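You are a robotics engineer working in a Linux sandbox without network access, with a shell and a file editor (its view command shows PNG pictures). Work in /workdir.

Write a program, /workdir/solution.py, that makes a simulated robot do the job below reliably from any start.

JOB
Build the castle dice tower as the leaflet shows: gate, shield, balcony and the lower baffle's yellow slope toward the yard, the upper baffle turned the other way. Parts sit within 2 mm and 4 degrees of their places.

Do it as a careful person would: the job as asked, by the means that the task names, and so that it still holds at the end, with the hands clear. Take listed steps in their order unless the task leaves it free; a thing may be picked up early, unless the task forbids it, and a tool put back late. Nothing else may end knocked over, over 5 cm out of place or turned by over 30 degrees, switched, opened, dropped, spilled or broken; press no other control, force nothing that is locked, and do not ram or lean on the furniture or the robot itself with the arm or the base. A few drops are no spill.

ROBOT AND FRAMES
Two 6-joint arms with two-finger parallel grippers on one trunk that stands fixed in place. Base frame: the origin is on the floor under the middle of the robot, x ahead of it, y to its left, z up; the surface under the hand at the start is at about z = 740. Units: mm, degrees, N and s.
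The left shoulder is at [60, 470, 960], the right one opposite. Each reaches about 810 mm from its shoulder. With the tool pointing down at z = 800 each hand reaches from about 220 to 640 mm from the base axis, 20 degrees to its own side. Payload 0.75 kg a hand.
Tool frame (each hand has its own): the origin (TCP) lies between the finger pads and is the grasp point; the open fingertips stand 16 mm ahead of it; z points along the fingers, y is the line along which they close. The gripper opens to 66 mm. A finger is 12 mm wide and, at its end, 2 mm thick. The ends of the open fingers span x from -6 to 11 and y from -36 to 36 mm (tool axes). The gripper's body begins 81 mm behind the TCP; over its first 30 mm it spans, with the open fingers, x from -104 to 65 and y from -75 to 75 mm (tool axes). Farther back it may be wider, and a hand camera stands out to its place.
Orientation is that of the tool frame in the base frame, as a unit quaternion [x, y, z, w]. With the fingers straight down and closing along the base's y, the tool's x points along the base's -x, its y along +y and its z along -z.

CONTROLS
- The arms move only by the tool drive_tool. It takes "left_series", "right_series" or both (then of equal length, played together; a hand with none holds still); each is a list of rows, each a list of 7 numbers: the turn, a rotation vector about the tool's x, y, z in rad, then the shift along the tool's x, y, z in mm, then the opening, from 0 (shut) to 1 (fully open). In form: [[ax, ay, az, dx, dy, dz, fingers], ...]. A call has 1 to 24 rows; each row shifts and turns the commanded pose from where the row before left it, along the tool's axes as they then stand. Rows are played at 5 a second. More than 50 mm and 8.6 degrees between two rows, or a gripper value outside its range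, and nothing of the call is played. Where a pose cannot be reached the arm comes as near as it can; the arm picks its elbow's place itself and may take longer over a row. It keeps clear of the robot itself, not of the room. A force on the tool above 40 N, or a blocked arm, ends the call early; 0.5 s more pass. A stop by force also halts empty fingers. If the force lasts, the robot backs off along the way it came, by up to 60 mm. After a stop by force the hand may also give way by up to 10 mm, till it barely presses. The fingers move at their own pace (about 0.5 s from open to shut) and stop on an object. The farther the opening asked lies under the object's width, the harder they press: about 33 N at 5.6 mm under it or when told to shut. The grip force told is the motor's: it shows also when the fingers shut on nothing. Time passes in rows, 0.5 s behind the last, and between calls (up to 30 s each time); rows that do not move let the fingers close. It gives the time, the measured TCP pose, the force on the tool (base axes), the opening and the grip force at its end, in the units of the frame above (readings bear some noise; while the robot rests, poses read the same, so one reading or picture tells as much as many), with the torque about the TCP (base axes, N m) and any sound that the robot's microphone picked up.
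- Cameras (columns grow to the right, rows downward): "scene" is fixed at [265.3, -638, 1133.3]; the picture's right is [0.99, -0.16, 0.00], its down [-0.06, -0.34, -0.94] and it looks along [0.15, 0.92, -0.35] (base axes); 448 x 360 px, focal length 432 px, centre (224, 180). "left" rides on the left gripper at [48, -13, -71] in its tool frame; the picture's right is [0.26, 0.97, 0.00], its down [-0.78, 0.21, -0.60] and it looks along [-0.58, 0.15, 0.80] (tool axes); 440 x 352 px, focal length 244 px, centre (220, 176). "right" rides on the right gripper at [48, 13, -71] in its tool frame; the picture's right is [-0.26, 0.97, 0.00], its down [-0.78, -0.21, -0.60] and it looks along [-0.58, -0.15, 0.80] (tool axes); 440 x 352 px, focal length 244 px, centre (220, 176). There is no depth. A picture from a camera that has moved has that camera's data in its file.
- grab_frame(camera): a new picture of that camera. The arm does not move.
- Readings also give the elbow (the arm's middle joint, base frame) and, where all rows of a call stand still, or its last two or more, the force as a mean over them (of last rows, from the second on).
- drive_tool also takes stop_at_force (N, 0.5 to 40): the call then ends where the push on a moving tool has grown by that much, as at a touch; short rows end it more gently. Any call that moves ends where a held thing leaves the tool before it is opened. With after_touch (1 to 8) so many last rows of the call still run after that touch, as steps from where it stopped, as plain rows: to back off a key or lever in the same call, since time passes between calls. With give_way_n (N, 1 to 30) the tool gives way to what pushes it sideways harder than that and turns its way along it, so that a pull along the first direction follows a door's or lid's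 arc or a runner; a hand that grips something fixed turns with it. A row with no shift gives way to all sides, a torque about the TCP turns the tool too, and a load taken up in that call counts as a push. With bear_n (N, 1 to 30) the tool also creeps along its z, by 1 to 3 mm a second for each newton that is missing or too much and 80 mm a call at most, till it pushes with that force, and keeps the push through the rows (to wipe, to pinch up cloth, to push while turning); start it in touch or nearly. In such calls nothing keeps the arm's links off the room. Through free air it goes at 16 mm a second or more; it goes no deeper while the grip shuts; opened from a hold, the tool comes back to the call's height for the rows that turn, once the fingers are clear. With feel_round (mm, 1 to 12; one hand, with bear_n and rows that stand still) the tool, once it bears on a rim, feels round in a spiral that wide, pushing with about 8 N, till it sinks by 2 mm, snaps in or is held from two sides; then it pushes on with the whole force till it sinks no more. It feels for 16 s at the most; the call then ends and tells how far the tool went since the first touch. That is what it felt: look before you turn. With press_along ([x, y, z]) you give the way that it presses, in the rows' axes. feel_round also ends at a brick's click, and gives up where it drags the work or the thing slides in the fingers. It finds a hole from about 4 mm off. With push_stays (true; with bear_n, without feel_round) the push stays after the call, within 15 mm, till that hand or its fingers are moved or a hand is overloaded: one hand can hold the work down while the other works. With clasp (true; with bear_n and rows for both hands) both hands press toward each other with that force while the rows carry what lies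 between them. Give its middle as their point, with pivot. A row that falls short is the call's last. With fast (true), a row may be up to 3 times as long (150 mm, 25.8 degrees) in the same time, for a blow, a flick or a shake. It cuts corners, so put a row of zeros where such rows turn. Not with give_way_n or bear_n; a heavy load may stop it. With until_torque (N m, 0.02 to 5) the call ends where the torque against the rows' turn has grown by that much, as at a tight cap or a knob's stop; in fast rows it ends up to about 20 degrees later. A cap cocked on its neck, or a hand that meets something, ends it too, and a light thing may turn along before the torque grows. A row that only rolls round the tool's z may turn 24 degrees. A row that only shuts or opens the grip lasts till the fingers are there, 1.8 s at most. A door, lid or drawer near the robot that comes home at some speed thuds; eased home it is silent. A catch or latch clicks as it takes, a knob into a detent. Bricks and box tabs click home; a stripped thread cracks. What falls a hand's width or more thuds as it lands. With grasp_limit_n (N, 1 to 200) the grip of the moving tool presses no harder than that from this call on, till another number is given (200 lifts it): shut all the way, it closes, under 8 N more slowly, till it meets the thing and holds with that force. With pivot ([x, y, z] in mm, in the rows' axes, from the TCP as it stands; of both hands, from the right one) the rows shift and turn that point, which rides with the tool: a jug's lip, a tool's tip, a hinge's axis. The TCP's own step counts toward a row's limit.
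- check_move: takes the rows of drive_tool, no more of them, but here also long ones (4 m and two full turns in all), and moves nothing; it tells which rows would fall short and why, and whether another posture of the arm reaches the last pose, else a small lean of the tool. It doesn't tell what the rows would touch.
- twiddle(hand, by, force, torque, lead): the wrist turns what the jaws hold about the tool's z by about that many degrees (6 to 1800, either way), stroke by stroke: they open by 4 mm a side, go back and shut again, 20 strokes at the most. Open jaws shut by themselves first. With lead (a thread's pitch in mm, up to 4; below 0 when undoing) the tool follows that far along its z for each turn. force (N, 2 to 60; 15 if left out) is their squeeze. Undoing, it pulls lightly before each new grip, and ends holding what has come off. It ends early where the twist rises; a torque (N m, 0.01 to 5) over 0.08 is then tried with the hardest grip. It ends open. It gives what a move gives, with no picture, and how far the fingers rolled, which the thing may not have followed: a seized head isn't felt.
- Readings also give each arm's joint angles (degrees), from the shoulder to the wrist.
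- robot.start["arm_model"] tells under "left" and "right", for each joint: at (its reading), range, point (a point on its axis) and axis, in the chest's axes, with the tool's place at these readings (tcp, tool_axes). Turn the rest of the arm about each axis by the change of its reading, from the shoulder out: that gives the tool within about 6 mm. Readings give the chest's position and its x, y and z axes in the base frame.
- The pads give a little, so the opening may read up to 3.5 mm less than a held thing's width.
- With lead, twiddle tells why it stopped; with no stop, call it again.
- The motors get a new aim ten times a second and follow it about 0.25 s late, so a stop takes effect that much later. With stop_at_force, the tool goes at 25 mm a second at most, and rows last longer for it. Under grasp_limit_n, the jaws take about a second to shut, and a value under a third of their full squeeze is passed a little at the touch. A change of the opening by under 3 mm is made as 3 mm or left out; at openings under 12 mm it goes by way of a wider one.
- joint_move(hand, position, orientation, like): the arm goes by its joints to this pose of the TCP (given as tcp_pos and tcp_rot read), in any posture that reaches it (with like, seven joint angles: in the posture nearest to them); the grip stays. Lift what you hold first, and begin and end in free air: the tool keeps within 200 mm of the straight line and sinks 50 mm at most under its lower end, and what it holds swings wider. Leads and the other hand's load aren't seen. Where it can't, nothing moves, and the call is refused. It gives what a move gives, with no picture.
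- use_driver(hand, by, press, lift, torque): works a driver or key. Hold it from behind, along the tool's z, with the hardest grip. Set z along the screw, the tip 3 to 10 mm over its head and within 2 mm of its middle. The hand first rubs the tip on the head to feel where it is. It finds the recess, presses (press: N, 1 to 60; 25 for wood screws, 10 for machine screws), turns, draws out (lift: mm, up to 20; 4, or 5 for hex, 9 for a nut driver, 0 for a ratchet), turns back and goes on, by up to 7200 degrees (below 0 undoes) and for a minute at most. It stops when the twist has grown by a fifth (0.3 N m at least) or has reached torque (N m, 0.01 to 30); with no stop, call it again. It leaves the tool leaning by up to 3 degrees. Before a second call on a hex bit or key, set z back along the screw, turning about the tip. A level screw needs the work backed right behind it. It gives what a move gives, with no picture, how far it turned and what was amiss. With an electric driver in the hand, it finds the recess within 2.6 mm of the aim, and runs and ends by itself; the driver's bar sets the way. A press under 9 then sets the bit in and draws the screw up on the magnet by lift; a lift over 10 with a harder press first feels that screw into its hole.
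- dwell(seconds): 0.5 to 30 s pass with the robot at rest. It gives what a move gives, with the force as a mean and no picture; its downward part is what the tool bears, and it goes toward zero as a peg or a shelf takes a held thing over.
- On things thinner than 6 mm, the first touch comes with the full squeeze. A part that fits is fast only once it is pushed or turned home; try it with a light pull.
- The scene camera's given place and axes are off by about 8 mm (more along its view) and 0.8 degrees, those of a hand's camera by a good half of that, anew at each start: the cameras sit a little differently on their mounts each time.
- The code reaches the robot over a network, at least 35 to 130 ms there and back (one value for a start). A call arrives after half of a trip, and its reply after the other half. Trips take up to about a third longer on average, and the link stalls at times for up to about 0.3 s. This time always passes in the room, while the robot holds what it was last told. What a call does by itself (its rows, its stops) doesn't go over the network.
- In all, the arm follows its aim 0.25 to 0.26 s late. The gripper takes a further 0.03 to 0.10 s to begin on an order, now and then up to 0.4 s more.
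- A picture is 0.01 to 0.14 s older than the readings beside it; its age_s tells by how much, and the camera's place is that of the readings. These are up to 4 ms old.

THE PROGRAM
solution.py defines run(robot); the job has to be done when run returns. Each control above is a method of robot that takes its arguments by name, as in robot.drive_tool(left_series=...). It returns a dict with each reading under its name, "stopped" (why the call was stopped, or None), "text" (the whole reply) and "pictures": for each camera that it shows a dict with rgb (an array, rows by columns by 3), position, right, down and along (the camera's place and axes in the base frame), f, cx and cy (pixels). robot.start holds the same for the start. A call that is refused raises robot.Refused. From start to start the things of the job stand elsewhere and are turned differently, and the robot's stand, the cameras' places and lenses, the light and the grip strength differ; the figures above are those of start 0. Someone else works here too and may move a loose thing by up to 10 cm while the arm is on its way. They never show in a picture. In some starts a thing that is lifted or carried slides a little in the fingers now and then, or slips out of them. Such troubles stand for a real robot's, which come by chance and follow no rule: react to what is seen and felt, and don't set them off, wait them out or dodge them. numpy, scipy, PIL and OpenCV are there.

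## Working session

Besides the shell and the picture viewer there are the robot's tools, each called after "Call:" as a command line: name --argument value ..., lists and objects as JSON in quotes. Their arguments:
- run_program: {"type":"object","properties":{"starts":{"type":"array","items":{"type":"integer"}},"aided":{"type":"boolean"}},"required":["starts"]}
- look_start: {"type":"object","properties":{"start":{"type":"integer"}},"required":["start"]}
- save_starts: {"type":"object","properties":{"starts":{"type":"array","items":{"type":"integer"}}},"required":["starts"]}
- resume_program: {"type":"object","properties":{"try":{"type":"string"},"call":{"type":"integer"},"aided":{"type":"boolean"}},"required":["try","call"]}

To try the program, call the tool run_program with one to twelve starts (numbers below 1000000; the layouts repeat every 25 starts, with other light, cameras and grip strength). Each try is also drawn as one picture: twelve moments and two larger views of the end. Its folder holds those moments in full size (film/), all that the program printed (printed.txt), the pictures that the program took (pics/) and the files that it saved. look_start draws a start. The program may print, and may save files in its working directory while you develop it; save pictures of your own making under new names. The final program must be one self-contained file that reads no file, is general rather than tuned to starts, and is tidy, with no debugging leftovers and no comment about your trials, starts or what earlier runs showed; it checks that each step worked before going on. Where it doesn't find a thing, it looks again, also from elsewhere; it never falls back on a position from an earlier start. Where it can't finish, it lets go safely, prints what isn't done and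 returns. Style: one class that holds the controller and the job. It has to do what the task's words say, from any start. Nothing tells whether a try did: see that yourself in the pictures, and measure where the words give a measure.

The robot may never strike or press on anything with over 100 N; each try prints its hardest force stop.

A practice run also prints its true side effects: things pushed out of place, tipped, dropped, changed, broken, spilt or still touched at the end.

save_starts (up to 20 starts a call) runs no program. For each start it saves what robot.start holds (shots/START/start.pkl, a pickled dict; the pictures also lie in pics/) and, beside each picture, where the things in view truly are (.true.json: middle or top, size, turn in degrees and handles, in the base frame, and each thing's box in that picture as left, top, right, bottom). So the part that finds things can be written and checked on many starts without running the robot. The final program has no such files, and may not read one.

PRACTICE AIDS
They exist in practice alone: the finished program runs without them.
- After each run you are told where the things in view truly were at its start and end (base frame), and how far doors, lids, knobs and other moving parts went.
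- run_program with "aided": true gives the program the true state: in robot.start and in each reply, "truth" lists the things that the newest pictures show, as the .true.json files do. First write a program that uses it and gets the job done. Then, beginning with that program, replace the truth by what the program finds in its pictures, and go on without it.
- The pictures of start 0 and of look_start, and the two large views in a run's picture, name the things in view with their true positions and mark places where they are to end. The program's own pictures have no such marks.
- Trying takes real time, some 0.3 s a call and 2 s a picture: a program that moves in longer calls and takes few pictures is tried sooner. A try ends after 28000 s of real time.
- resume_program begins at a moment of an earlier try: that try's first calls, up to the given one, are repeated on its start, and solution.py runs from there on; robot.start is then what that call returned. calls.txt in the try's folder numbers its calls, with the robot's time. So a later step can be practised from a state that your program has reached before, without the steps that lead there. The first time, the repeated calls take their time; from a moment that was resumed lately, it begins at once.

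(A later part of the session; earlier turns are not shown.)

View /workdir/tmp/a.png

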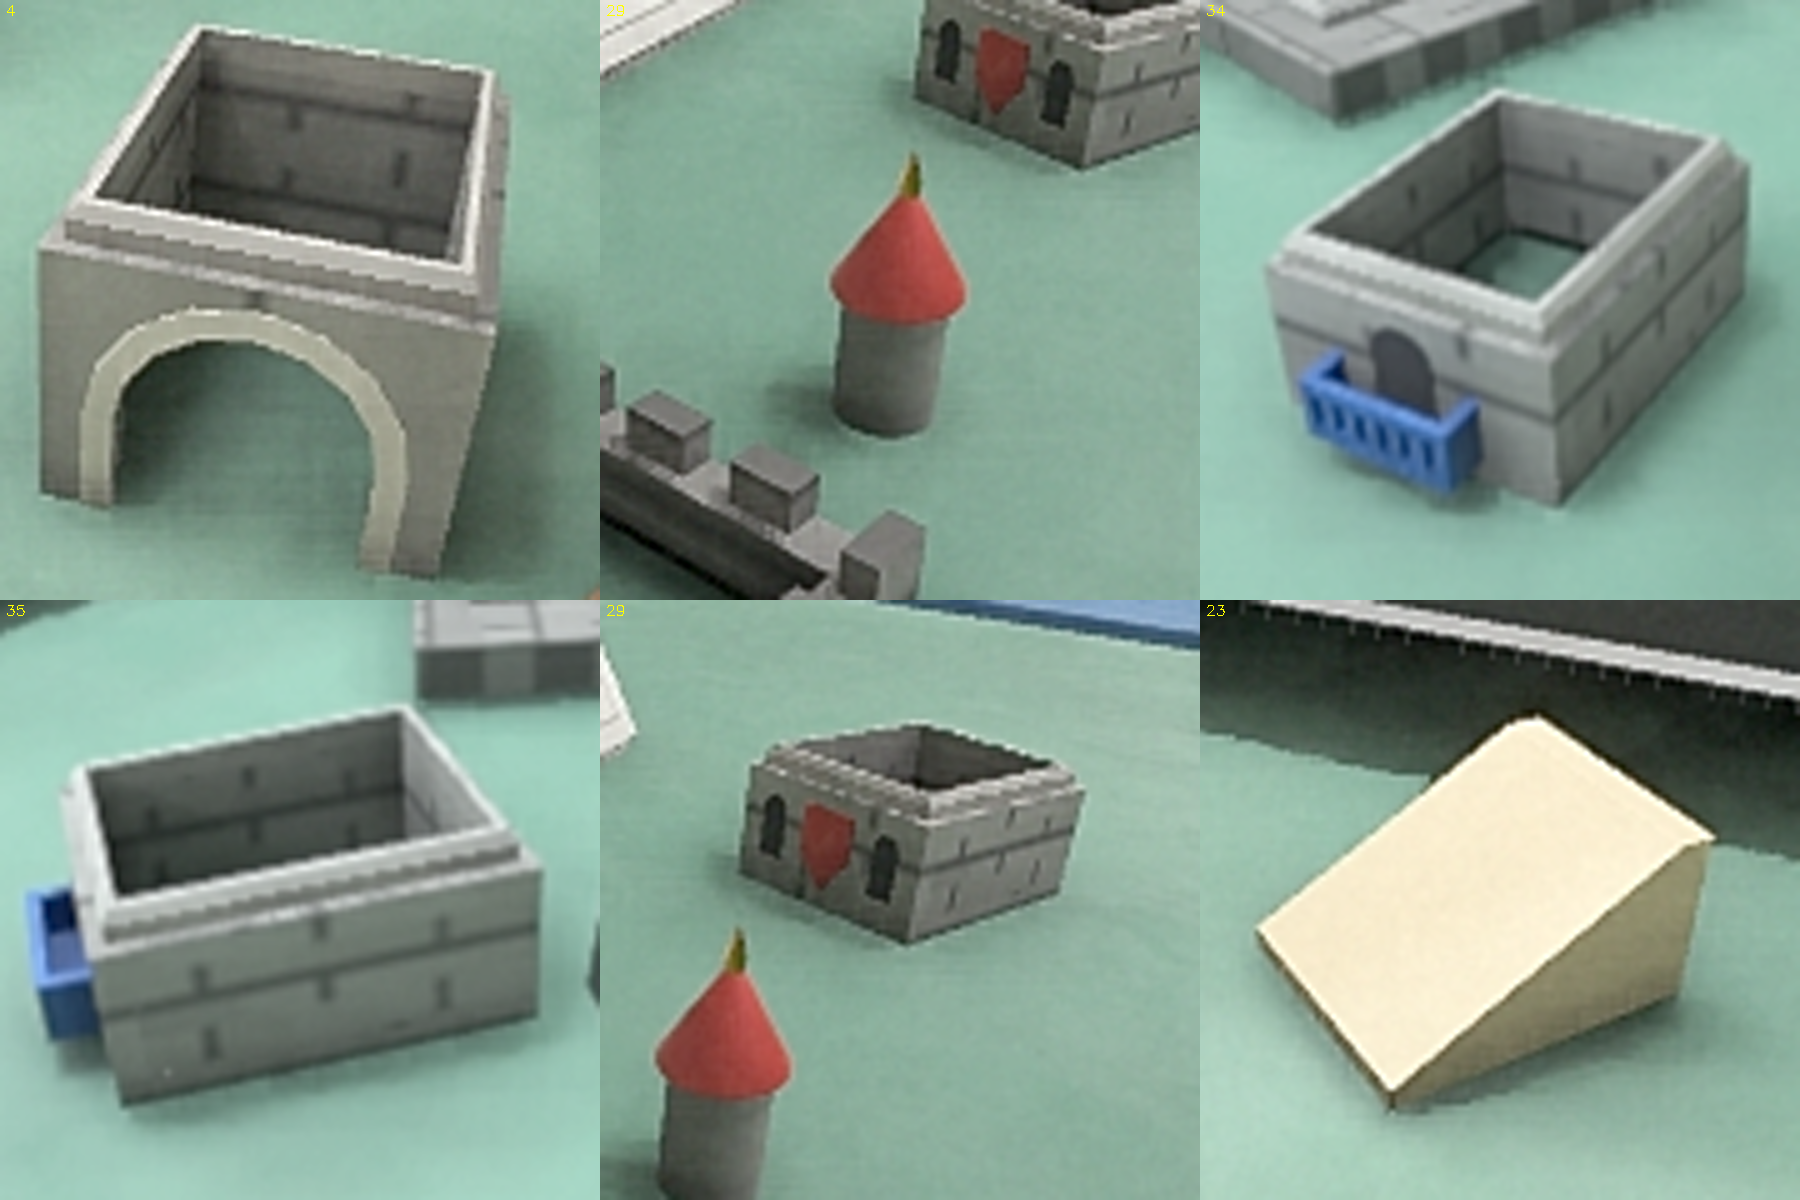

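View /workdir/tmp/b.png

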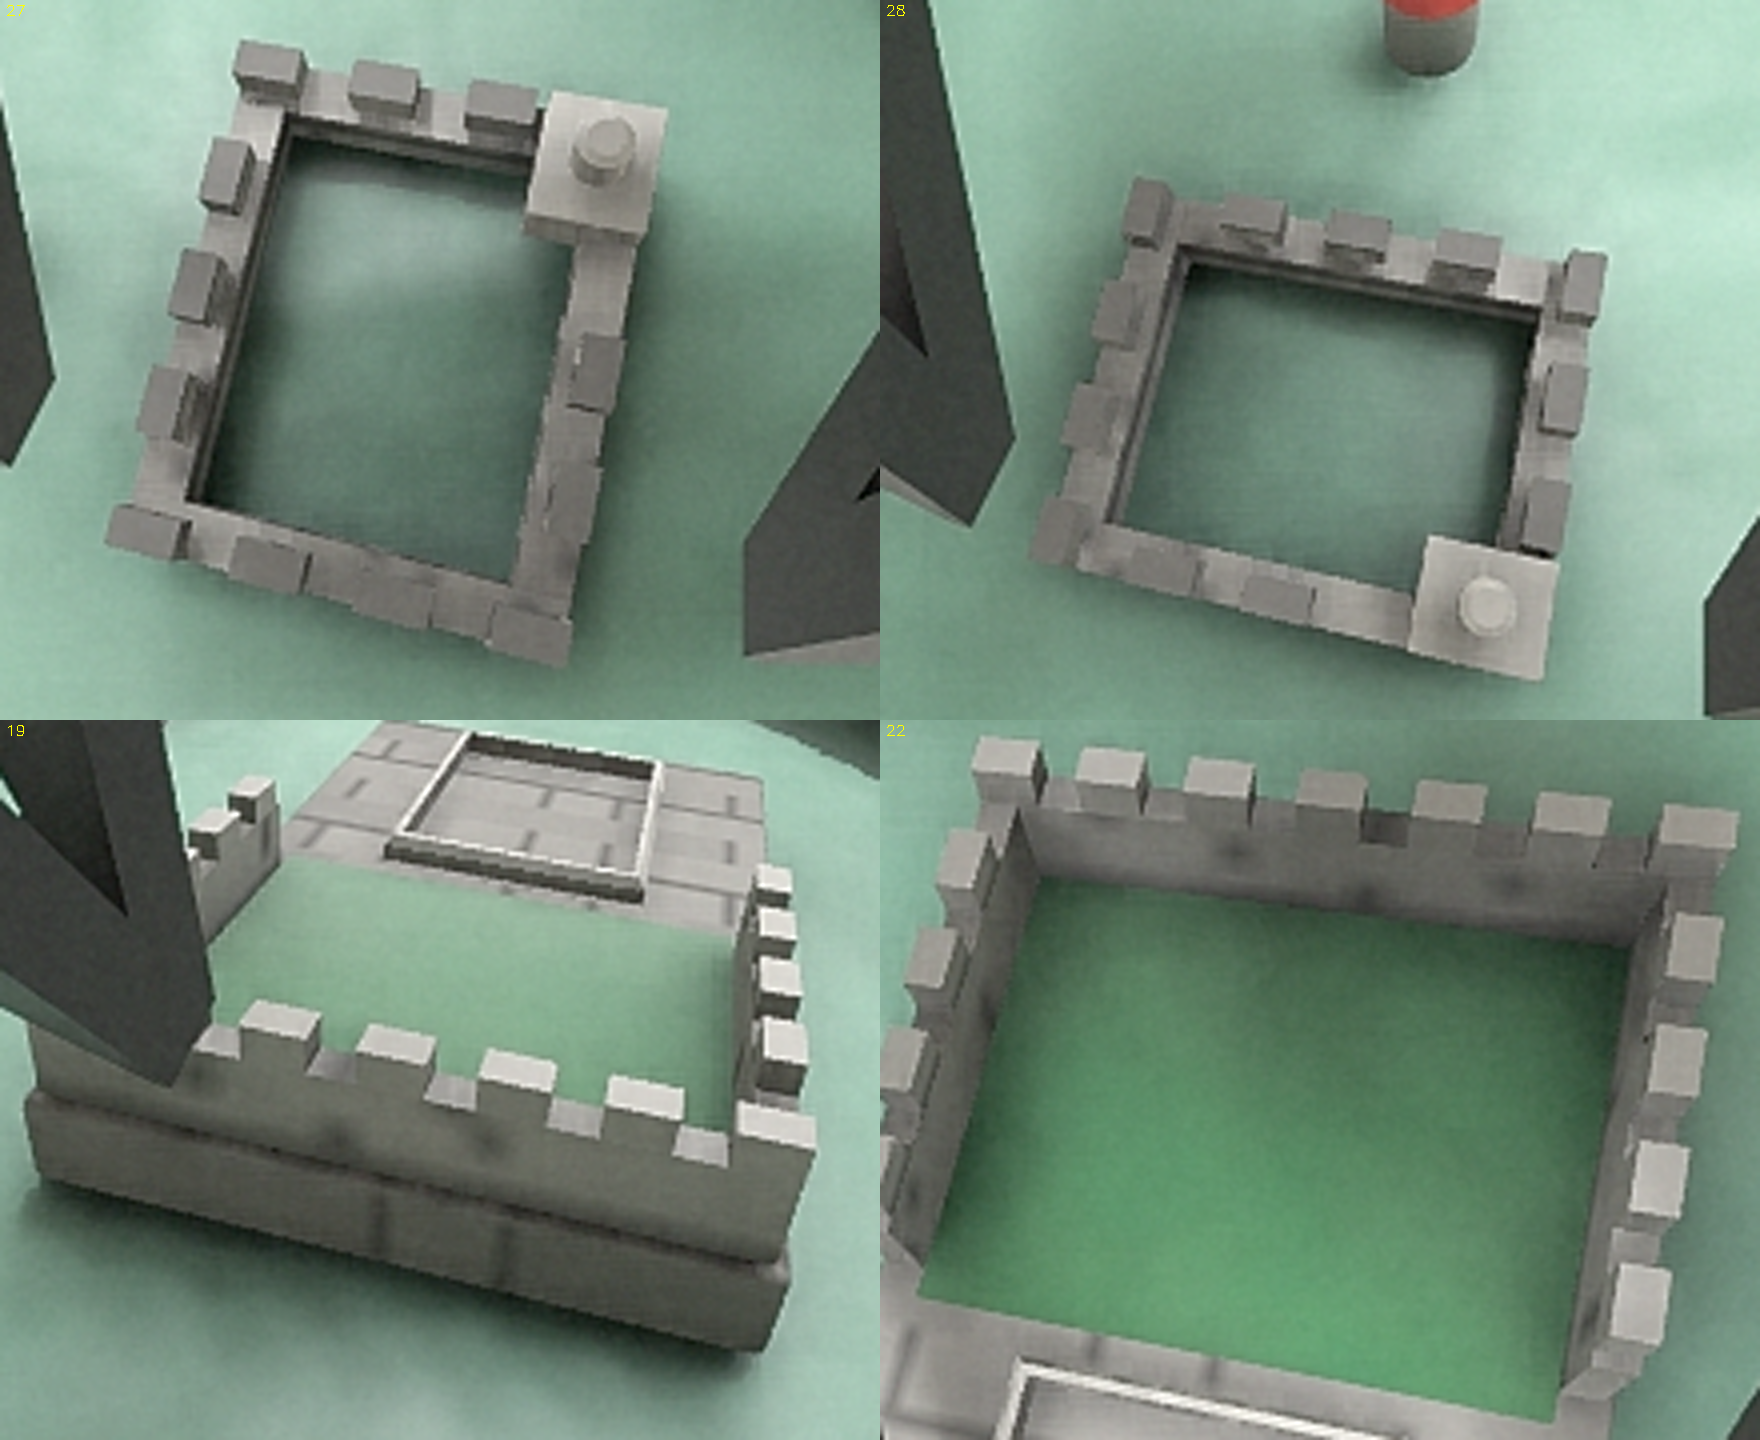

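```bash
cd /workdir; cat > vis.py <<'E'
from types import SimpleNamespace as Bag
import cv2
import numpy as np
from scipy.spatial import ConvexHull
from scipy.spatial.transform import Rotation

TABLE, STONE, WOOD, YELLOW, BEIGE, RED, BLUE, GRASS, DARK, TRIM, FINGER = range(11)
PAINT = np.array([[85,135,110],[125,125,122],[105,65,40],[200,160,45],[215,195,150],[170,40,38],[35,70,150],[60,115,65],[45,45,48],[150,148,130],[25,25,25]],float)

def pose(position=(0,0,0), rotation=None):
    T=np.eye(4); T[:3,3]=position
    if rotation is not None: T[:3,:3]=rotation
    return T
def turn(axis,deg): return Rotation.from_euler(axis,deg,degrees=True).as_matrix()
def inverse(T): return pose(-T[:3,:3].T@T[:3,3],T[:3,:3].T)
def apply(T,p): return np.asarray(p)@T[:3,:3].T+T[:3,3]
def twist(d): return pose(d[:3],Rotation.from_rotvec(d[3:]).as_matrix())
def untwist(T): return np.r_[T[:3,3],Rotation.from_matrix(T[:3,:3]).as_rotvec()]
def tint(rgb):
    l=np.log(np.asarray(rgb,np.float32)+6)
    return np.stack([l.mean(-1),(l[...,1]-l[...,0]),(l[...,2]-0.5*(l[...,0]+l[...,1]))],-1)
TINT=tint(PAINT)

def block(x0,x1,y0,y1,z0,z1,paint=STONE):
    return np.array([(x,y,z) for x in(x0,x1) for y in(y0,y1) for z in(z0,z1)],float),paint
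def frame(a,b,profile,paint=STONE,sides=(0,1,2,3)):
    """Mitred ring; profile lists (outward offset from the a x b half sizes, height)."""
    c=[(-1,-1),(1,-1),(1,1),(-1,1),(-1,-1)]
    return [(np.array([(sx*(a+o),sy*(b+o),z) for sx,sy in c[k:k+2] for o,z in profile],float),paint) for k in sides]
def lathe(x,y,profile,paint=STONE,n=20):
    t=np.arange(n)*2*np.pi/n
    return np.array([(x+r*np.cos(a),y+r*np.sin(a),z) for r,z in profile for a in t]),paint
def plate(outline,y0,y1,paint):
    return np.array([(x,y,z) for x,z in outline for y in(y0,y1)],float),paint

def inside(m,p):
    s=np.einsum('pkj,nj->npk',m.planes[:,:,:3],p)+m.planes[:,:,3]
    hit=(s<0).all(2)
    return np.where(hit.any(1),m.paint[len(m.paint)-1-hit[:,::-1].argmax(1)],-1)

def model(pieces,step=1.5):
    m=Bag(points=[p for p,_ in pieces],paint=np.array([c for _,c in pieces]))
    planes,edges=[],[];base=0
    for pts,_ in pieces:
        hull=ConvexHull(pts); eq=hull.equations
        planes.append(eq[np.unique(eq.round(4)+0.0,axis=0,return_index=True)[1]])
        for f,ns in enumerate(hull.neighbors):
            for k,g in enumerate(ns):
                if g>f and eq[f,:3]@eq[g,:3]<0.9999:
                    i,j=np.delete(hull.simplices[f],k)
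                    edges.append((base+i,base+j,eq[f,:3],eq[g,:3]))
        base+=len(pts)
    K=max(map(len,planes))
    m.planes=np.array([np.vstack([q]+[q[:1]]*(K-len(q))) for q in planes]); m.count=[len(q) for q in planes]
    V=m.vertices=np.vstack(m.points)
    rows=[]
    for e,(i,j,n1,n2) in enumerate(edges):
        n=max(1,int(round(np.linalg.norm(V[i]-V[j])/step)))
        rows+=[(e,i,j,(k+.5)/n,*n1,*n2) for k in range(n)]
    rows=np.array(rows); e,i,j=rows[:,:3].astype(int).T; t=rows[:,3:4]; n1,n2=rows[:,4:7],rows[:,7:]
    p=V[i]*(1-t)+V[j]*t; d=V[j]-V[i]; d/=np.linalg.norm(d,axis=1,keepdims=True)
    side=np.cross(d,n1); ang=np.arange(12)*np.pi/6+0.13
    ring=np.array([inside(m,p+0.05*(np.cos(a)*n1+np.sin(a)*side)) for a in ang]).T
    filled=(ring>=0).sum(1); mixed=np.where(ring>=0,ring,99).min(1)!=ring.max(1)
    smooth=(n1*n2).sum(1)>0.93
    keep=(filled<12)&((filled!=6)|mixed|smooth)
    key=np.unique(np.round(p[keep]/0.05).astype(int),axis=0,return_index=True)[1]
    k=np.flatnonzero(keep)[np.sort(key)]
    m.p,m.d,m.edge,m.n1,m.n2,m.smooth=p[k],d[k],e[k],n1[k],n2[k],smooth[k]
    m.i,m.j,m.t=i[k],j[k],t[k]
    m.centre=(V.min(0)+V.max(0))/2
    return m

def cast(pic,things,uv):
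    """For pixels uv: inverse depth, thing, paint and surface normal (camera axes) of what is seen. things: (model, pose in camera)."""
    rays=np.c_[(uv-pic.c)/pic.f,np.ones(len(uv))].T.astype(np.float32)
    near=np.zeros(len(uv),np.float32); who=np.full(len(uv),-1); paint=np.full(len(uv),TABLE); normal=np.zeros((len(uv),3))
    for k,(m,T) in enumerate(things):
        N=m.planes[:,:,:3]@T[:3,:3].T; S=m.planes[:,:,3]-N@T[:3,3]
        S=np.where(np.abs(S)<1e-6,1e-6,S)
        A=(-N/S[:,:,None]).astype(np.float32)
        for q,pts in enumerate(m.points):
            c=apply(T,pts); front=S[q,:m.count[q]]>0
            if c[:,2].max()<1 or not front.any(): continue
            if c[:,2].min()>1:
                xy=c[:,:2]/c[:,2:]; lo,hi=xy.min(0),xy.max(0)
                sel=np.flatnonzero((rays[0]>lo[0])&(rays[0]<hi[0])&(rays[1]>lo[1])&(rays[1]<hi[1]))
                if not len(sel): continue
            else: sel=np.arange(len(uv))
            U=A[q,:m.count[q]]@rays[:,sel]
            entry=U[front].min(0); hit=(entry>U[~front].max(0,initial=0))&(entry>near[sel])
            s=sel[hit]; near[s]=entry[hit]; who[s]=k; paint[s]=m.paint[q]
            normal[s]=N[q,:m.count[q]][front][U[front][:,hit].argmin(0)]
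    return near,who,paint,normal

def picture(shot):
    rgb=np.asarray(shot['rgb'])
    return Bag(rgb=rgb,tint=tint(rgb),f=float(shot['f']),c=np.array([shot['cx'],shot['cy']])-0.5,
               T=pose(shot['position'],Rotation.from_matrix(np.c_[shot['right'],shot['down'],shot['along']]).as_matrix()))
def project(pic,p): return p[...,:2]/p[...,2:]*pic.f+pic.c

def outline(pic,things,wanted):
    """Visible edge points of the wanted things."""
    H,W=pic.rgb.shape[:2]; parts=[]
    for k in wanted:
        m,T=things[k]; c=apply(T,m.p); d=m.d@T[:3,:3].T
        f1=((m.n1@T[:3,:3].T)*c).sum(1)<0; f2=((m.n2@T[:3,:3].T)*c).sum(1)<0
        keep=np.where(m.smooth,f1!=f2,f1|f2)&(c[:,2]>15)
        idx=np.flatnonzero(keep); parts.append((np.full(len(idx),k),idx,c[idx],d[idx],m.edge[idx]+10000*k))
    k,idx,c,d,edge=(np.concatenate(x) for x in zip(*parts))
    uv=project(pic,c); t=project(pic,c+0.1*d)-uv; length=np.linalg.norm(t,axis=1)+1e-9
    n=np.c_[-t[:,1],t[:,0]]/length[:,None]
    keep=(uv[:,0]>3)&(uv[:,0]<W-4)&(uv[:,1]>3)&(uv[:,1]<H-4)
    k,idx,c,uv,n,edge,length=(x[keep] for x in(k,idx,c,uv,n,edge,length))
    offs=np.array([-0.05,0.05,-1.0,1.0,-3,3])
    near,who,paint,normal=(x.reshape(len(offs),len(uv),*x.shape[1:]) for x in cast(pic,things,np.concatenate([uv+o*n for o in offs])))
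    seen=(np.maximum(near[0],near[1])<1/(c[:,2]-0.6))&~(paint[2:]==FINGER).any(0)
    step=np.abs(1/np.maximum(near[2],1e-4)-1/np.maximum(near[3],1e-4))
    crease=np.linalg.norm(normal[2]-normal[3],axis=1)
    seen&=(paint[2]!=paint[3])|(crease>0.3)|(step>2.5)
    e=Bag(k=k,idx=idx,c=c,uv=uv,n=n,edge=edge,a=paint[2],b=paint[3],w=np.minimum(length*15,3.0),crease=crease,step=step,na=normal[2],nb=normal[3],wa=who[2],wb=who[3])
    return Bag(**{key:v[seen] for key,v in vars(e).items()})

def profiles(pic,e,reach):
    t=np.arange(-reach-0.5,reach+0.51,0.5,dtype=np.float32)
    q=(e.uv[:,None]+t[None,:,None]*e.n[:,None]).astype(np.float32)
    v=cv2.remap(pic.tint,q[...,0],q[...,1],cv2.INTER_LINEAR,borderMode=cv2.BORDER_REPLICATE)
    g=v[:,2:]-v[:,:-2]
    acc=g.copy(); cnt=np.ones(len(g))
    for s in (1,2):
        same=(e.edge[s:]==e.edge[:-s])&(np.abs(e.idx[s:]-e.idx[:-s])<=s)&(e.a[s:]==e.a[:-s])&(e.b[s:]==e.b[:-s])
        acc[s:]+=g[:-s]*same[:,None,None]; acc[:-s]+=g[s:]*same[:,None,None]; cnt[s:]+=same; cnt[:-s]+=same
    return t[1:-1],acc/cnt[:,None,None]

def evidence(pic,e,reach):
    t,g=profiles(pic,e,reach)
    hue=TINT[e.b,1:]-TINT[e.a,1:]; size=np.linalg.norm(hue,axis=1); coloured=size>0.25
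    along=np.einsum('ntc,nc->nt',g[...,1:],hue)/np.maximum(size,0.25)[:,None]**2
    plain=np.abs(g[...,0])
    s=np.where(coloured[:,None],np.maximum(along,0)*3.0,plain*6)
    top=np.maximum(cv2.dilate(s.astype(np.float32),np.ones((1,5),np.uint8)),1e-6)
    score=(s/top)**2*top/(top+0.5)*np.where(coloured,1.5,1)[:,None]
    return t,score,s

def jacobian(pic,c,n,pivot):
    """Change of the edge points along n for a shift and a turn about pivot (camera axes)."""
    g=np.c_[n,-(n*c[:,:2]).sum(1)/c[:,2]]*(pic.f/c[:,2:])
    return np.c_[g,np.cross(c-pivot,g)]

def lookup(t,table,r):
    x=np.clip((r-t[0])*2,0,len(t)-1.001); i=x.astype(int); x=x-i; rows=np.arange(len(table))
    return table[rows,i]*(1-x)+table[rows,i+1]*x

def search(t,score,J,w,cov,rng):
    """Best change of pose under a Gaussian prior, by annealed sampling on the evidence tables."""
    L=np.linalg.cholesky(cov); B=J@L
    val,vec=np.linalg.eigh((B.T*w)@B/w.sum()); val=np.sqrt(np.maximum(val,1e-9))
    best=np.zeros((1,len(cov))); sel=rng.permutation(len(J))[:350]; ws=w[sel]/w[sel].sum()
    for blur,spread,n,keep in((1.6,99,1500,40),(1.0,1.5,1200,24),(0.6,0.7,800,12),(0.3,0.35,500,1)):
        table=cv2.GaussianBlur(score[sel].astype(np.float32),(0,1),blur*2); table[:,[0,-1]]=table.mean(1,keepdims=True)
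        z=best[rng.integers(len(best),size=n)]+(rng.standard_normal((n,len(cov)))*np.minimum(1,spread/val))@vec.T
        z=np.vstack([best,z])
        s=lookup(t,table,z@B[sel].T)@ws-0.004*(z*z).sum(1)
        best=z[np.argsort(-s)[:keep]]
    return L@best[0]

def peaks(t,score,s,r,width):
    near=score*np.exp(-0.5*((t[None]-r[:,None])/width)**2)
    near[:,1:-1]*=(s[:,1:-1]>=s[:,2:])&(s[:,1:-1]>=s[:,:-2]); near[:,[0,-1]]=0
    i=np.clip(near.argmax(1),1,len(t)-2); rows=np.arange(len(s))
    a,b,c=s[rows,i-1],s[rows,i],s[rows,i+1]
    return t[i]+0.25*np.clip((a-c)/np.minimum(a-2*b+c,-1e-6),-1,1),near[rows,i]

def moved(T,d,pivot):
    R=Rotation.from_rotvec(d[3:]).as_matrix()
    return pose(pivot+d[:3]-R@pivot,R)@T

def fit(pic,things,wanted,shift,angle,rounds=3):
    """Moves the wanted things as one body onto the picture's edges."""
    things=list(things); rng=np.random.default_rng(0)
    pivot=np.mean([apply(things[k][1],things[k][0].centre) for k in wanted],0)
    cov=np.diag([shift**2]*3+[np.radians(angle)**2]*3); total=np.eye(4)
    for r in range(rounds):
        e=outline(pic,things,wanted)
        if len(e.k)<20: return None
        J=jacobian(pic,e.c,e.n,pivot)
        wide=cov if r==0 else cov*0.25**r
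        reach=int(np.clip(2.5*np.sqrt(np.einsum('ni,ij,nj->n',J,wide,J).max()),4,40))
        t,score,s=evidence(pic,e,reach)
        d=search(t,score,J,e.w,wide,rng) if r<rounds-1 else np.zeros(6)
        for width in(1.2,0.9,0.7):
            at,q=peaks(t,score,s,J@d,width); w=q*e.w
            A=(J.T*w)@J/2.0+np.linalg.inv(cov); d=np.linalg.solve(A,J.T@(w*at)/2.0)
        for k in wanted: things[k]=(things[k][0],moved(things[k][1],d,pivot))
        total=moved(total,d,pivot); pivot=pivot+d[:3]
    return Bag(things=things,move=total,quality=w.sum()/e.w.sum(),e=e,at=at-J@d,w=w,info=A,size=e.w.sum())

def draw(pic,things,wanted,scale=4,pad=12,flip=True,gamma=0.75,e=None):
    e=e or outline(pic,things,wanted)
    im=(255*(pic.rgb[:,:,::-1]/255.)**gamma).astype(np.uint8)
    im=cv2.resize(im,None,fx=scale,fy=scale,interpolation=cv2.INTER_CUBIC)
    for u in (e.uv+0.5)*scale-0.5: cv2.circle(im,(int(round(u[0]*4)),int(round(u[1]*4))),4,(255,0,255),-1,cv2.LINE_AA,2)
    if pad is not None and len(e.uv):
        lo=np.maximum((e.uv.min(0)-pad)*scale,0).astype(int); hi=((e.uv.max(0)+pad)*scale).astype(int)
        im=im[lo[1]:hi[1],lo[0]:hi[0]]
    return cv2.rotate(im,cv2.ROTATE_180) if flip else im
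def tile(ims,cols,w,h):
    out=[]
    for im in ims:
        s=min(w/im.shape[1],h/im.shape[0]); im=cv2.resize(im,(int(im.shape[1]*s),int(im.shape[0]*s)),interpolation=cv2.INTER_AREA)
        out.append(cv2.copyMakeBorder(im,0,h-im.shape[0],0,w-im.shape[1],cv2.BORDER_CONSTANT))
    while len(out)%cols: out.append(np.zeros_like(out[0]))
    return np.vstack([np.hstack(out[i:i+cols]) for i in range(0,len(out),cols)])
E
cat > shapes.py <<'E'
from vis import *
P0=dict(a=27,b=33,wall=4.5,ledge=2.3,lip=3,ch=0.9,hg=42,hs=30,hb=18,reb=2,rebz=3.3,
 arch=17,archz=17,trim=3.2,
 sl_y0=-28.5,sl_z0=20,sl_y1=2,sl_z1=6,sl_t=2,
 bal_x=15,bal_y=42,bal_z0=4,bal_z1=15,bal_t=2,
 sh_x=7,sh_z1=24,sh_zm=14,sh_z0=6,win_x=17,win_r=3.5,win_z0=10,win_z1=19,
 ra=21.5,rb=27.5,rh=31,r0=3,rflat=4,
 ca=48,cb=76,cz=12,cin=1,cw=5,cwz=24,cmz=29,cy=-10,rim_y=33,cm=4,cms=14.3,cmy0=-57.5,cmyd=14.5,gy=-10,
 ba=29,bb=35,bz0=5,bz1=14,bmz=20,bmt=5,bmw=4,bmx=25,bmy=15.5,blk=16,blkz=23,pegr=3.5,pegz=30,pegc=0.7,bin=6.5,
 tr=7.5,tz=18,trr=10,tcz=32,ttz=37,ttr=1.2)
def build(P):
    p=Bag(**P)
    def lip(z,paint,a=p.a,b=p.b):
        return frame(a,b,[(-p.wall,z),(-p.ledge,z),(-p.ledge,z+p.lip-p.ch),(-p.ledge-p.ch,z+p.lip),(-p.wall,z+p.lip)],paint)
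    def rect(o0,o1,z0,z1): return [(o0,z0),(o1,z0),(o1,z1),(o0,z1)]
    def storey(h,paint=STONE,sides=(0,1,2,3)):
        return frame(p.a,p.b,rect(-p.wall,0,p.rebz,h),paint,sides)+frame(p.a,p.b,rect(-p.reb,0,0,p.rebz),paint,sides)+lip(h,paint)
    S={}
    g=storey(p.hg,sides=(1,2,3)); t=np.linspace(0,np.pi,9)
    for s in(-1,1):
        g+=[block(s*p.arch,s*p.a,-p.b,-p.b+p.wall,p.rebz,p.hg),block(s*p.arch,s*p.a,-p.b,-p.b+p.reb,0,p.rebz)]
    for a0,a1 in zip(t,t[1:]):
        pts=[(p.arch*np.cos(a),p.archz+p.arch*np.sin(a)) for a in(a0,a1)]
        g.append(plate(pts+[(x,p.hg) for x,_ in pts],-p.b,-p.b+p.wall,STONE))
    S['gate']=g
    S['baffle']=storey(p.hb,WOOD)+[(np.array([(x,y,z-d) for x in(-p.a+p.wall,p.a-p.wall) for y,z in((-p.b+p.wall,p.sl_z0),(p.sl_y1,p.sl_z1)) for d in(0,p.sl_t)]),YELLOW)]
    def window(x,r,z0,z1): return plate([(x-r,z0),(x+r,z0)]+[(x+r*np.cos(a),z1+r*np.sin(a)) for a in np.linspace(0,np.pi,5)],-p.b-0.2,-p.b,DARK)
    S['shield']=storey(p.hs)+[plate([(-p.sh_x,p.sh_z1),(p.sh_x,p.sh_z1),(p.sh_x,p.sh_zm),(0,p.sh_z0),(-p.sh_x,p.sh_zm)],-p.b-0.3,-p.b,RED)]+[window(s*p.win_x,p.win_r,p.win_z0,p.win_z1) for s in(-1,1)]
    S['balcony']=storey(p.hs)+[block(-p.bal_x,p.bal_x,-p.bal_y,-p.b,p.bal_z0,p.bal_z0+2,BLUE),block(-p.bal_x,p.bal_x,-p.bal_y,-p.bal_y+p.bal_t,p.bal_z0+2,p.bal_z1,BLUE)]+[block(s*p.bal_x,s*(p.bal_x-p.bal_t),-p.bal_y+p.bal_t,-p.b,p.bal_z0+2,p.bal_z1,BLUE) for s in(-1,1)]
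    S['ramp']=[(np.array([(x,y,z) for x in(-p.ra,p.ra) for y,z in((-p.rb,0),(p.rb,0),(p.rb,p.rh),(p.rb-p.rflat,p.rh),(-p.rb,p.r0))]),BEIGE)]
    x1=p.ca-p.cin; y1=-p.cb+p.cin
    c=[block(-p.ca,p.ca,-p.cb,p.cb,0,p.cz),block(-x1,x1,y1,y1+p.cw,p.cz,p.cwz)]
    for s in(-1,1):
        c.append(block(s*x1,s*(x1-p.cw),y1+p.cw,p.cy,p.cz,p.cwz))
        c+=[block(s*x1,s*(x1-p.cw),p.cmy0+k*p.cmyd-p.cm,p.cmy0+k*p.cmyd+p.cm,p.cwz,p.cmz) for k in range(4)]
    c+=[block(k*p.cms-p.cm,k*p.cms+p.cm,y1,y1+p.cw,p.cwz,p.cmz) for k in range(-3,4)]
    c.append(block(-x1+p.cw,x1-p.cw,y1+p.cw,p.gy,p.cz,p.cz+0.2,GRASS))
    c+=[(v+[0,p.rim_y,0],k) for v,k in lip(p.cz,STONE)]
    S['yard']=c
    b=frame(p.a,p.b,rect(-p.reb,0,0,p.rebz))+frame(p.a,p.b,rect(-p.wall,0,p.rebz,p.bz0))+frame(p.ba,p.bb,rect(-p.bin,0,p.bz0,p.bz1))
    for s in(-1,1):
        b+=[block(k*p.bmx-p.bmw,k*p.bmx+p.bmw,s*p.bb,s*(p.bb-p.bmt),p.bz1,p.bmz) for k in(-1,-1/3,1/3,1) if not(k==1 and s==1)]
        b+=[block(s*p.ba,s*(p.ba-p.bmt),k*p.bmy-p.bmw,k*p.bmy+p.bmw,p.bz1,p.bmz) for k in(-1,0,1) if not(k==1 and s==1)]
    b+=[block(p.ba-p.blk,p.ba,p.bb-p.blk,p.bb,p.bz1,p.blkz),lathe(p.ba-p.blk/2,p.bb-p.blk/2,[(p.pegr,p.blkz),(p.pegr,p.pegz-p.pegc),(p.pegr-p.pegc,p.pegz)])]
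    S['crown']=b
    S['turret']=[lathe(0,0,[(p.tr,0),(p.tr,p.tz)]),lathe(0,0,[(p.trr,p.tz),(p.ttr,p.tcz)],RED),lathe(0,0,[(p.ttr,p.tcz),(0.3,p.ttz)],YELLOW,6)]
    return S
NAME={'castle courtyard':'yard','beige ramp':'ramp','gate storey':'gate','baffle floor':'baffle','shield storey':'shield','balcony storey':'balcony','battlements':'crown','red roofed turret':'turret'}
def truth_poses(truth,M):
    out=[]
    for t in truth:
        if t['name'] in NAME:
            n=NAME[t['name']]; R=turn('z',t['yaw']); c=M[n].centre
            if n=='balcony': c=np.array([0,-4.5,0])
            else: c=np.zeros(3)
            out.append((n,pose(np.r_[t['centre'][:2],t['foot_top_z'][0]]-R@c,R)))
    return out
E
cat > t1.py <<'E'
import pickle,time,json
from shapes import *
t0=time.time(); M={k:model(v) for k,v in build(P0).items()}; print(time.time()-t0,{k:len(m.p) for k,m in M.items()})
L=pickle.load(open('runs/004_start0/log.pkl','rb'))
W=truth_poses(json.load(open('shots/0/pics/000_scene.true.json'))['things'],M)
ims=[]
for i in (1,4,5,14,19,22,25,27,34):
    pic=picture(L[i]['pic']); things=[(M[n],inverse(pic.T)@T) for n,T in W]
    ims.append(draw(pic,things,range(len(W)),2,None))
cv2.imwrite('tmp/a.png',tile(ims,3,600,480))
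E
python3 t1.py
```

```text
0.579763650894165 {'gate': 1622, 'baffle': 1648, 'shield': 1697, 'balcony': 1720, 'ramp': 349, 'yard': 2543, 'crown': 1963, 'turret': 630}
```

View /workdir/tmp/a.png

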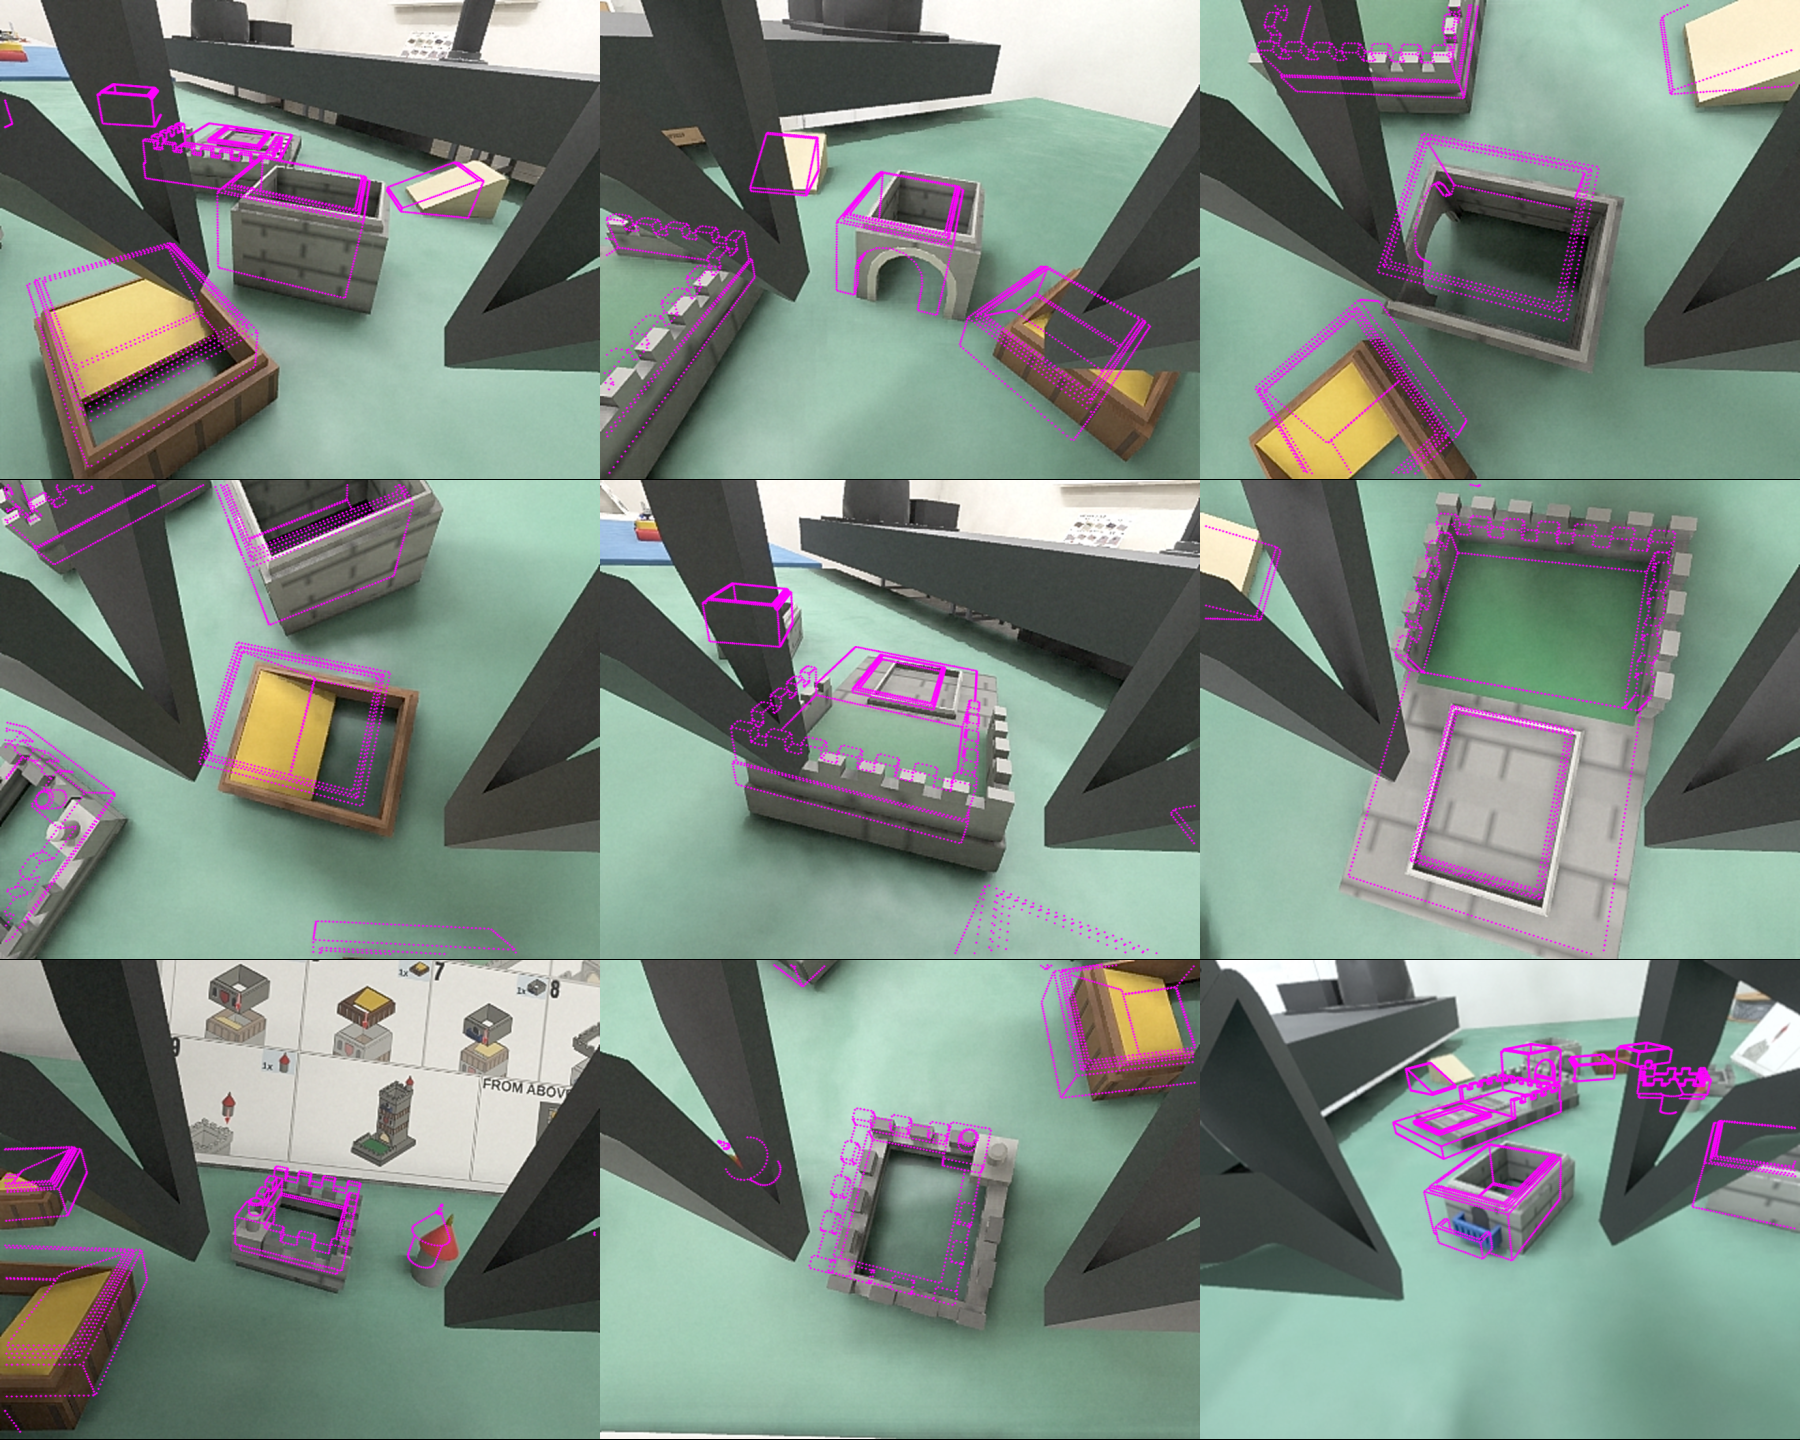

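```bash
cd /workdir; python3 - <<'E'
import re
s=open('vis.py').read()
s=s.replace("""    step=np.abs(1/np""","""    if getattr(pic,'mask',None) is not None: seen&=~pic.mask[uv[:,1].astype(int),uv[:,0].astype(int)]
    step=np.abs(1/np""")
open('vis.py','w').write(s)
E
cat > t2.py <<'E'
import pickle,time,json
from shapes import *
from scipy.optimize import minimize
M={k:model(v) for k,v in build(P0).items()}
L=pickle.load(open('runs/004_start0/log.pkl','rb'))
W=truth_poses(json.load(open('shots/0/pics/000_scene.true.json'))['things'],M)
mask={}
for h in('left','right'):
    g=np.percentile([l['pic']['rgb'].mean(2) for l in L if l['cam']==h],75,axis=0)
    mask[h]=cv2.dilate(cv2.morphologyEx((g<85).astype(np.uint8),cv2.MORPH_OPEN,np.ones((5,5))),np.ones((9,9)))>0
pickle.dump(mask,open('tmp/mask0.pkl','wb'))
ims=[];out=[]
for i,l in enumerate(L):
    pic=picture(l['pic']); pic.mask=mask[l['cam']]
    things=[(M[n],inverse(pic.T)@T) for n,T in W]
    want=[k for k,(m,T) in enumerate(things) if np.linalg.norm(apply(T,m.centre))<330]
    # coarse: colour class overlap over shifts
    yy,xx=np.mgrid[0:352:2,0:440:2]; near,who,paint,_=cast(pic,things,np.c_[xx.ravel(),yy.ravel()].astype(float))
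    sil=np.isin(who,want)&(paint!=GRASS); sil=sil.reshape(xx.shape).astype(np.float32)
    obs=(pic.tint[::2,::2,1]<0.2).astype(np.float32)*2-1; obs[pic.mask[::2,::2]]=0
    r=cv2.matchTemplate(np.pad(obs,20),sil-0.5*cv2.dilate(sil,np.ones((9,9))),cv2.TM_CCORR); dy,dx=np.unravel_index(r.argmax(),r.shape)
    d=np.array([0,0,0,-(dy-20)*2/pic.f,(dx-20)*2/pic.f,0]); D=twist(d)
    things=[(m,D@T) for m,T in things]
    best=None
    for z in(-8,-3,3):
        th=[(m,pose((0,0,z))@T) for m,T in things]
        f=fit(pic,th,want,3,1.5,4)
        if best is None or f.quality>best.quality: best=f
    f=best
    k=want[0]; C=W[k][1]@inverse(f.things[k][1])
    err=untwist(inverse(pic.T)@C)
    print(i,l['tag'],round(f.quality,2),err[:3].round(1),np.degrees(err[3:]).round(1))
    out.append(C); ims.append(draw(pic,f.things,want,3,None))
pickle.dump(out,open('tmp/cams4.pkl','wb'))
cv2.imwrite('tmp/a.png',tile([ims[i] for i in (1,4,5,14,19,22,25,27,34)],3,600,480))
E
time python3 t2.py
```

```text
0 ('gate storey', 135, 22) 0.41 [ 7.3 -1.6  7.8] [-3.6  0.8  2.1]
1 ('gate storey', 180, 22) 0.47 [-0.1  4.8 10.3] [-0.6  3.   2.7]
2 ('gate storey', 225, 22) 0.55 [5.4 1.8 7.9] [-1.7  1.4  1.4]
3 ('gate storey', 45, 22) 0.52 [ 9.  -0.3  8.8] [0.6 0.3 0.7]
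4 ('gate storey', 90, 22) 0.41 [10.4  2.8 10.6] [0.7 0.4 0.8]
5 ('gate storey', 180, -25) 0.44 [-1.2  3.2 11.7] [-4.6  3.1  0.1]
6 ('gate storey', 270, -25) 0.45 [-0.2  5.6 10.6] [-1.  -0.6 -0.3]
7 ('gate storey', 0, -25) 0.51 [3.9 6.  7.5] [ 1.1 -1.4 -1. ]
8 ('gate storey', 90, -25) 0.45 [4.9 2.8 6.3] [-0.6 -0.9 -0.8]
9 ('baffle floor', 270, 22) 0.5 [ 2.7 -0.8  7.7] [-2.5  2.4  1.6]
10 ('baffle floor', 315, 22) 0.55 [6.3 2.5 8.4] [-2.5  1.1 -0. ]
11 ('baffle floor', 0, 22) 0.54 [0.8 3.2 5.1] [ 0.2 -0.  -0.6]
12 ('baffle floor', 45, 22) 0.51 [5.8 2.  6.4] [ 1.2 -0.1 -0.2]
13 ('baffle floor', 90, 22) 0.49 [ 8.5  3.3 10.1] [1.5 0.1 0.6]
14 ('baffle floor', 180, -25) 0.42 [ 2.4 -1.7  7.3] [-4.8  2.8  0.3]
15 ('baffle floor', 270, -25) 0.5 [ 1.6  5.5 11.4] [-1.7 -0.3  0.2]
16 ('baffle floor', 0, -25) 0.49 [3.8 3.1 9.6] [-0.5 -1.4 -0.4]
17 ('baffle floor', 90, -25) 0.51 [4.  6.4 6.9] [ 0.6 -0.5 -0.5]
18 ('castle courtyard', 45, 22) 0.48 [ 1.2  3.4 12.6] [-0.5  2.8  3.1]
19 ('castle courtyard', 90, 22) 0.41 [ 2.4  0.7 10.7] [-1.5  2.5  2. ]
20 ('castle courtyard', 135, 22) 0.47 [ 6.6 -1.4 12.3] [-2.7  0.8  0.7]
21 ('castle courtyard', 180, -25) 0.5 [-1.3 -1.9 12.5] [-2.7 -1.2 -0.4]
22 ('castle courtyard', 270, -25) 0.51 [ 4.   1.6 10.3] [ 0.6 -1.2 -0.5]
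23 ('beige ramp', 135, 22) 0.29 [ 5.  -6.9  9.7] [-3.4  2.3  0.4]
24 ('battlements', 225, 22) 0.56 [2.9 8.9 9.1] [-0.9  1.5  0.6]
25 ('battlements', 270, 22) 0.51 [-0.5  5.7  8.3] [-0.4  0.1 -0.8]
26 ('battlements', 315, 22) 0.53 [4.1 3.  7.2] [ 1.1 -0.5 -0.4]
27 ('battlements', 90, -25) 0.44 [3.6 6.5 7.5] [0.3 2.1 0.6]
28 ('battlements', 180, -25) 0.5 [ 0.5  4.8 12.3] [-2.1  0.6  0.9]
29 ('red roofed turret', 0, 22) 0.54 [ 3.   7.3 10.4] [-1.   1.8  0.6]
30 ('red roofed turret', 45, 22) 0.54 [3.  4.3 9.4] [-2.1 -0.2 -0.5]
31 ('red roofed turret', 90, 22) 0.55 [2.5 0.4 7.3] [-0.1 -0.8 -1.1]
32 ('red roofed turret', 270, -25) 0.31 [-1.8 -0.9  1.4] [-4.9  4.9  0.5]
33 ('red roofed turret', 180, -25) 0.46 [3.8 6.3 6.6] [ 1.8  0.  -0.4]
34 ('balcony storey', 135, 22) 0.51 [-2.5  2.7 -8.1] [ 1.6  3.1 -1.9]
35 ('balcony storey', 180, 22) 0.46 [-7.6  1.  -5.3] [0.5 4.4 0. ]
36 ('balcony storey', 270, -25) 0.46 [-10.1  -3.3  -6.5] [-3.   4.  -2.3]
37 ('balcony storey', 0, -25) 0.45 [ 1.2 -0.4 -5.2] [-2.2 -0.4 -2.8]
38 ('balcony storey', 90, -25) 0.49 [ 1.7  8.4 -9.6] [ 1.5 -1.5 -2.7]
39 ('balcony storey', 180, -25) 0.45 [ -6.4   6.8 -11.3] [ 2.   2.  -2.8]
40 ('shield storey', 225, 22) 0.52 [-3.4  0.6 -8.6] [-1.1  2.5 -3.1]
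41 ('shield storey', 270, 22) 0.47 [-2.1  2.3 -5.5] [ 1.1  2.4 -2.5]
42 ('shield storey', 90, -25) 0.45 [-10.   -2.8  -6.5] [-2.7  4.3 -1.6]
real	0m24.078s
user	0m46.076s
sys	0m0.459s
```

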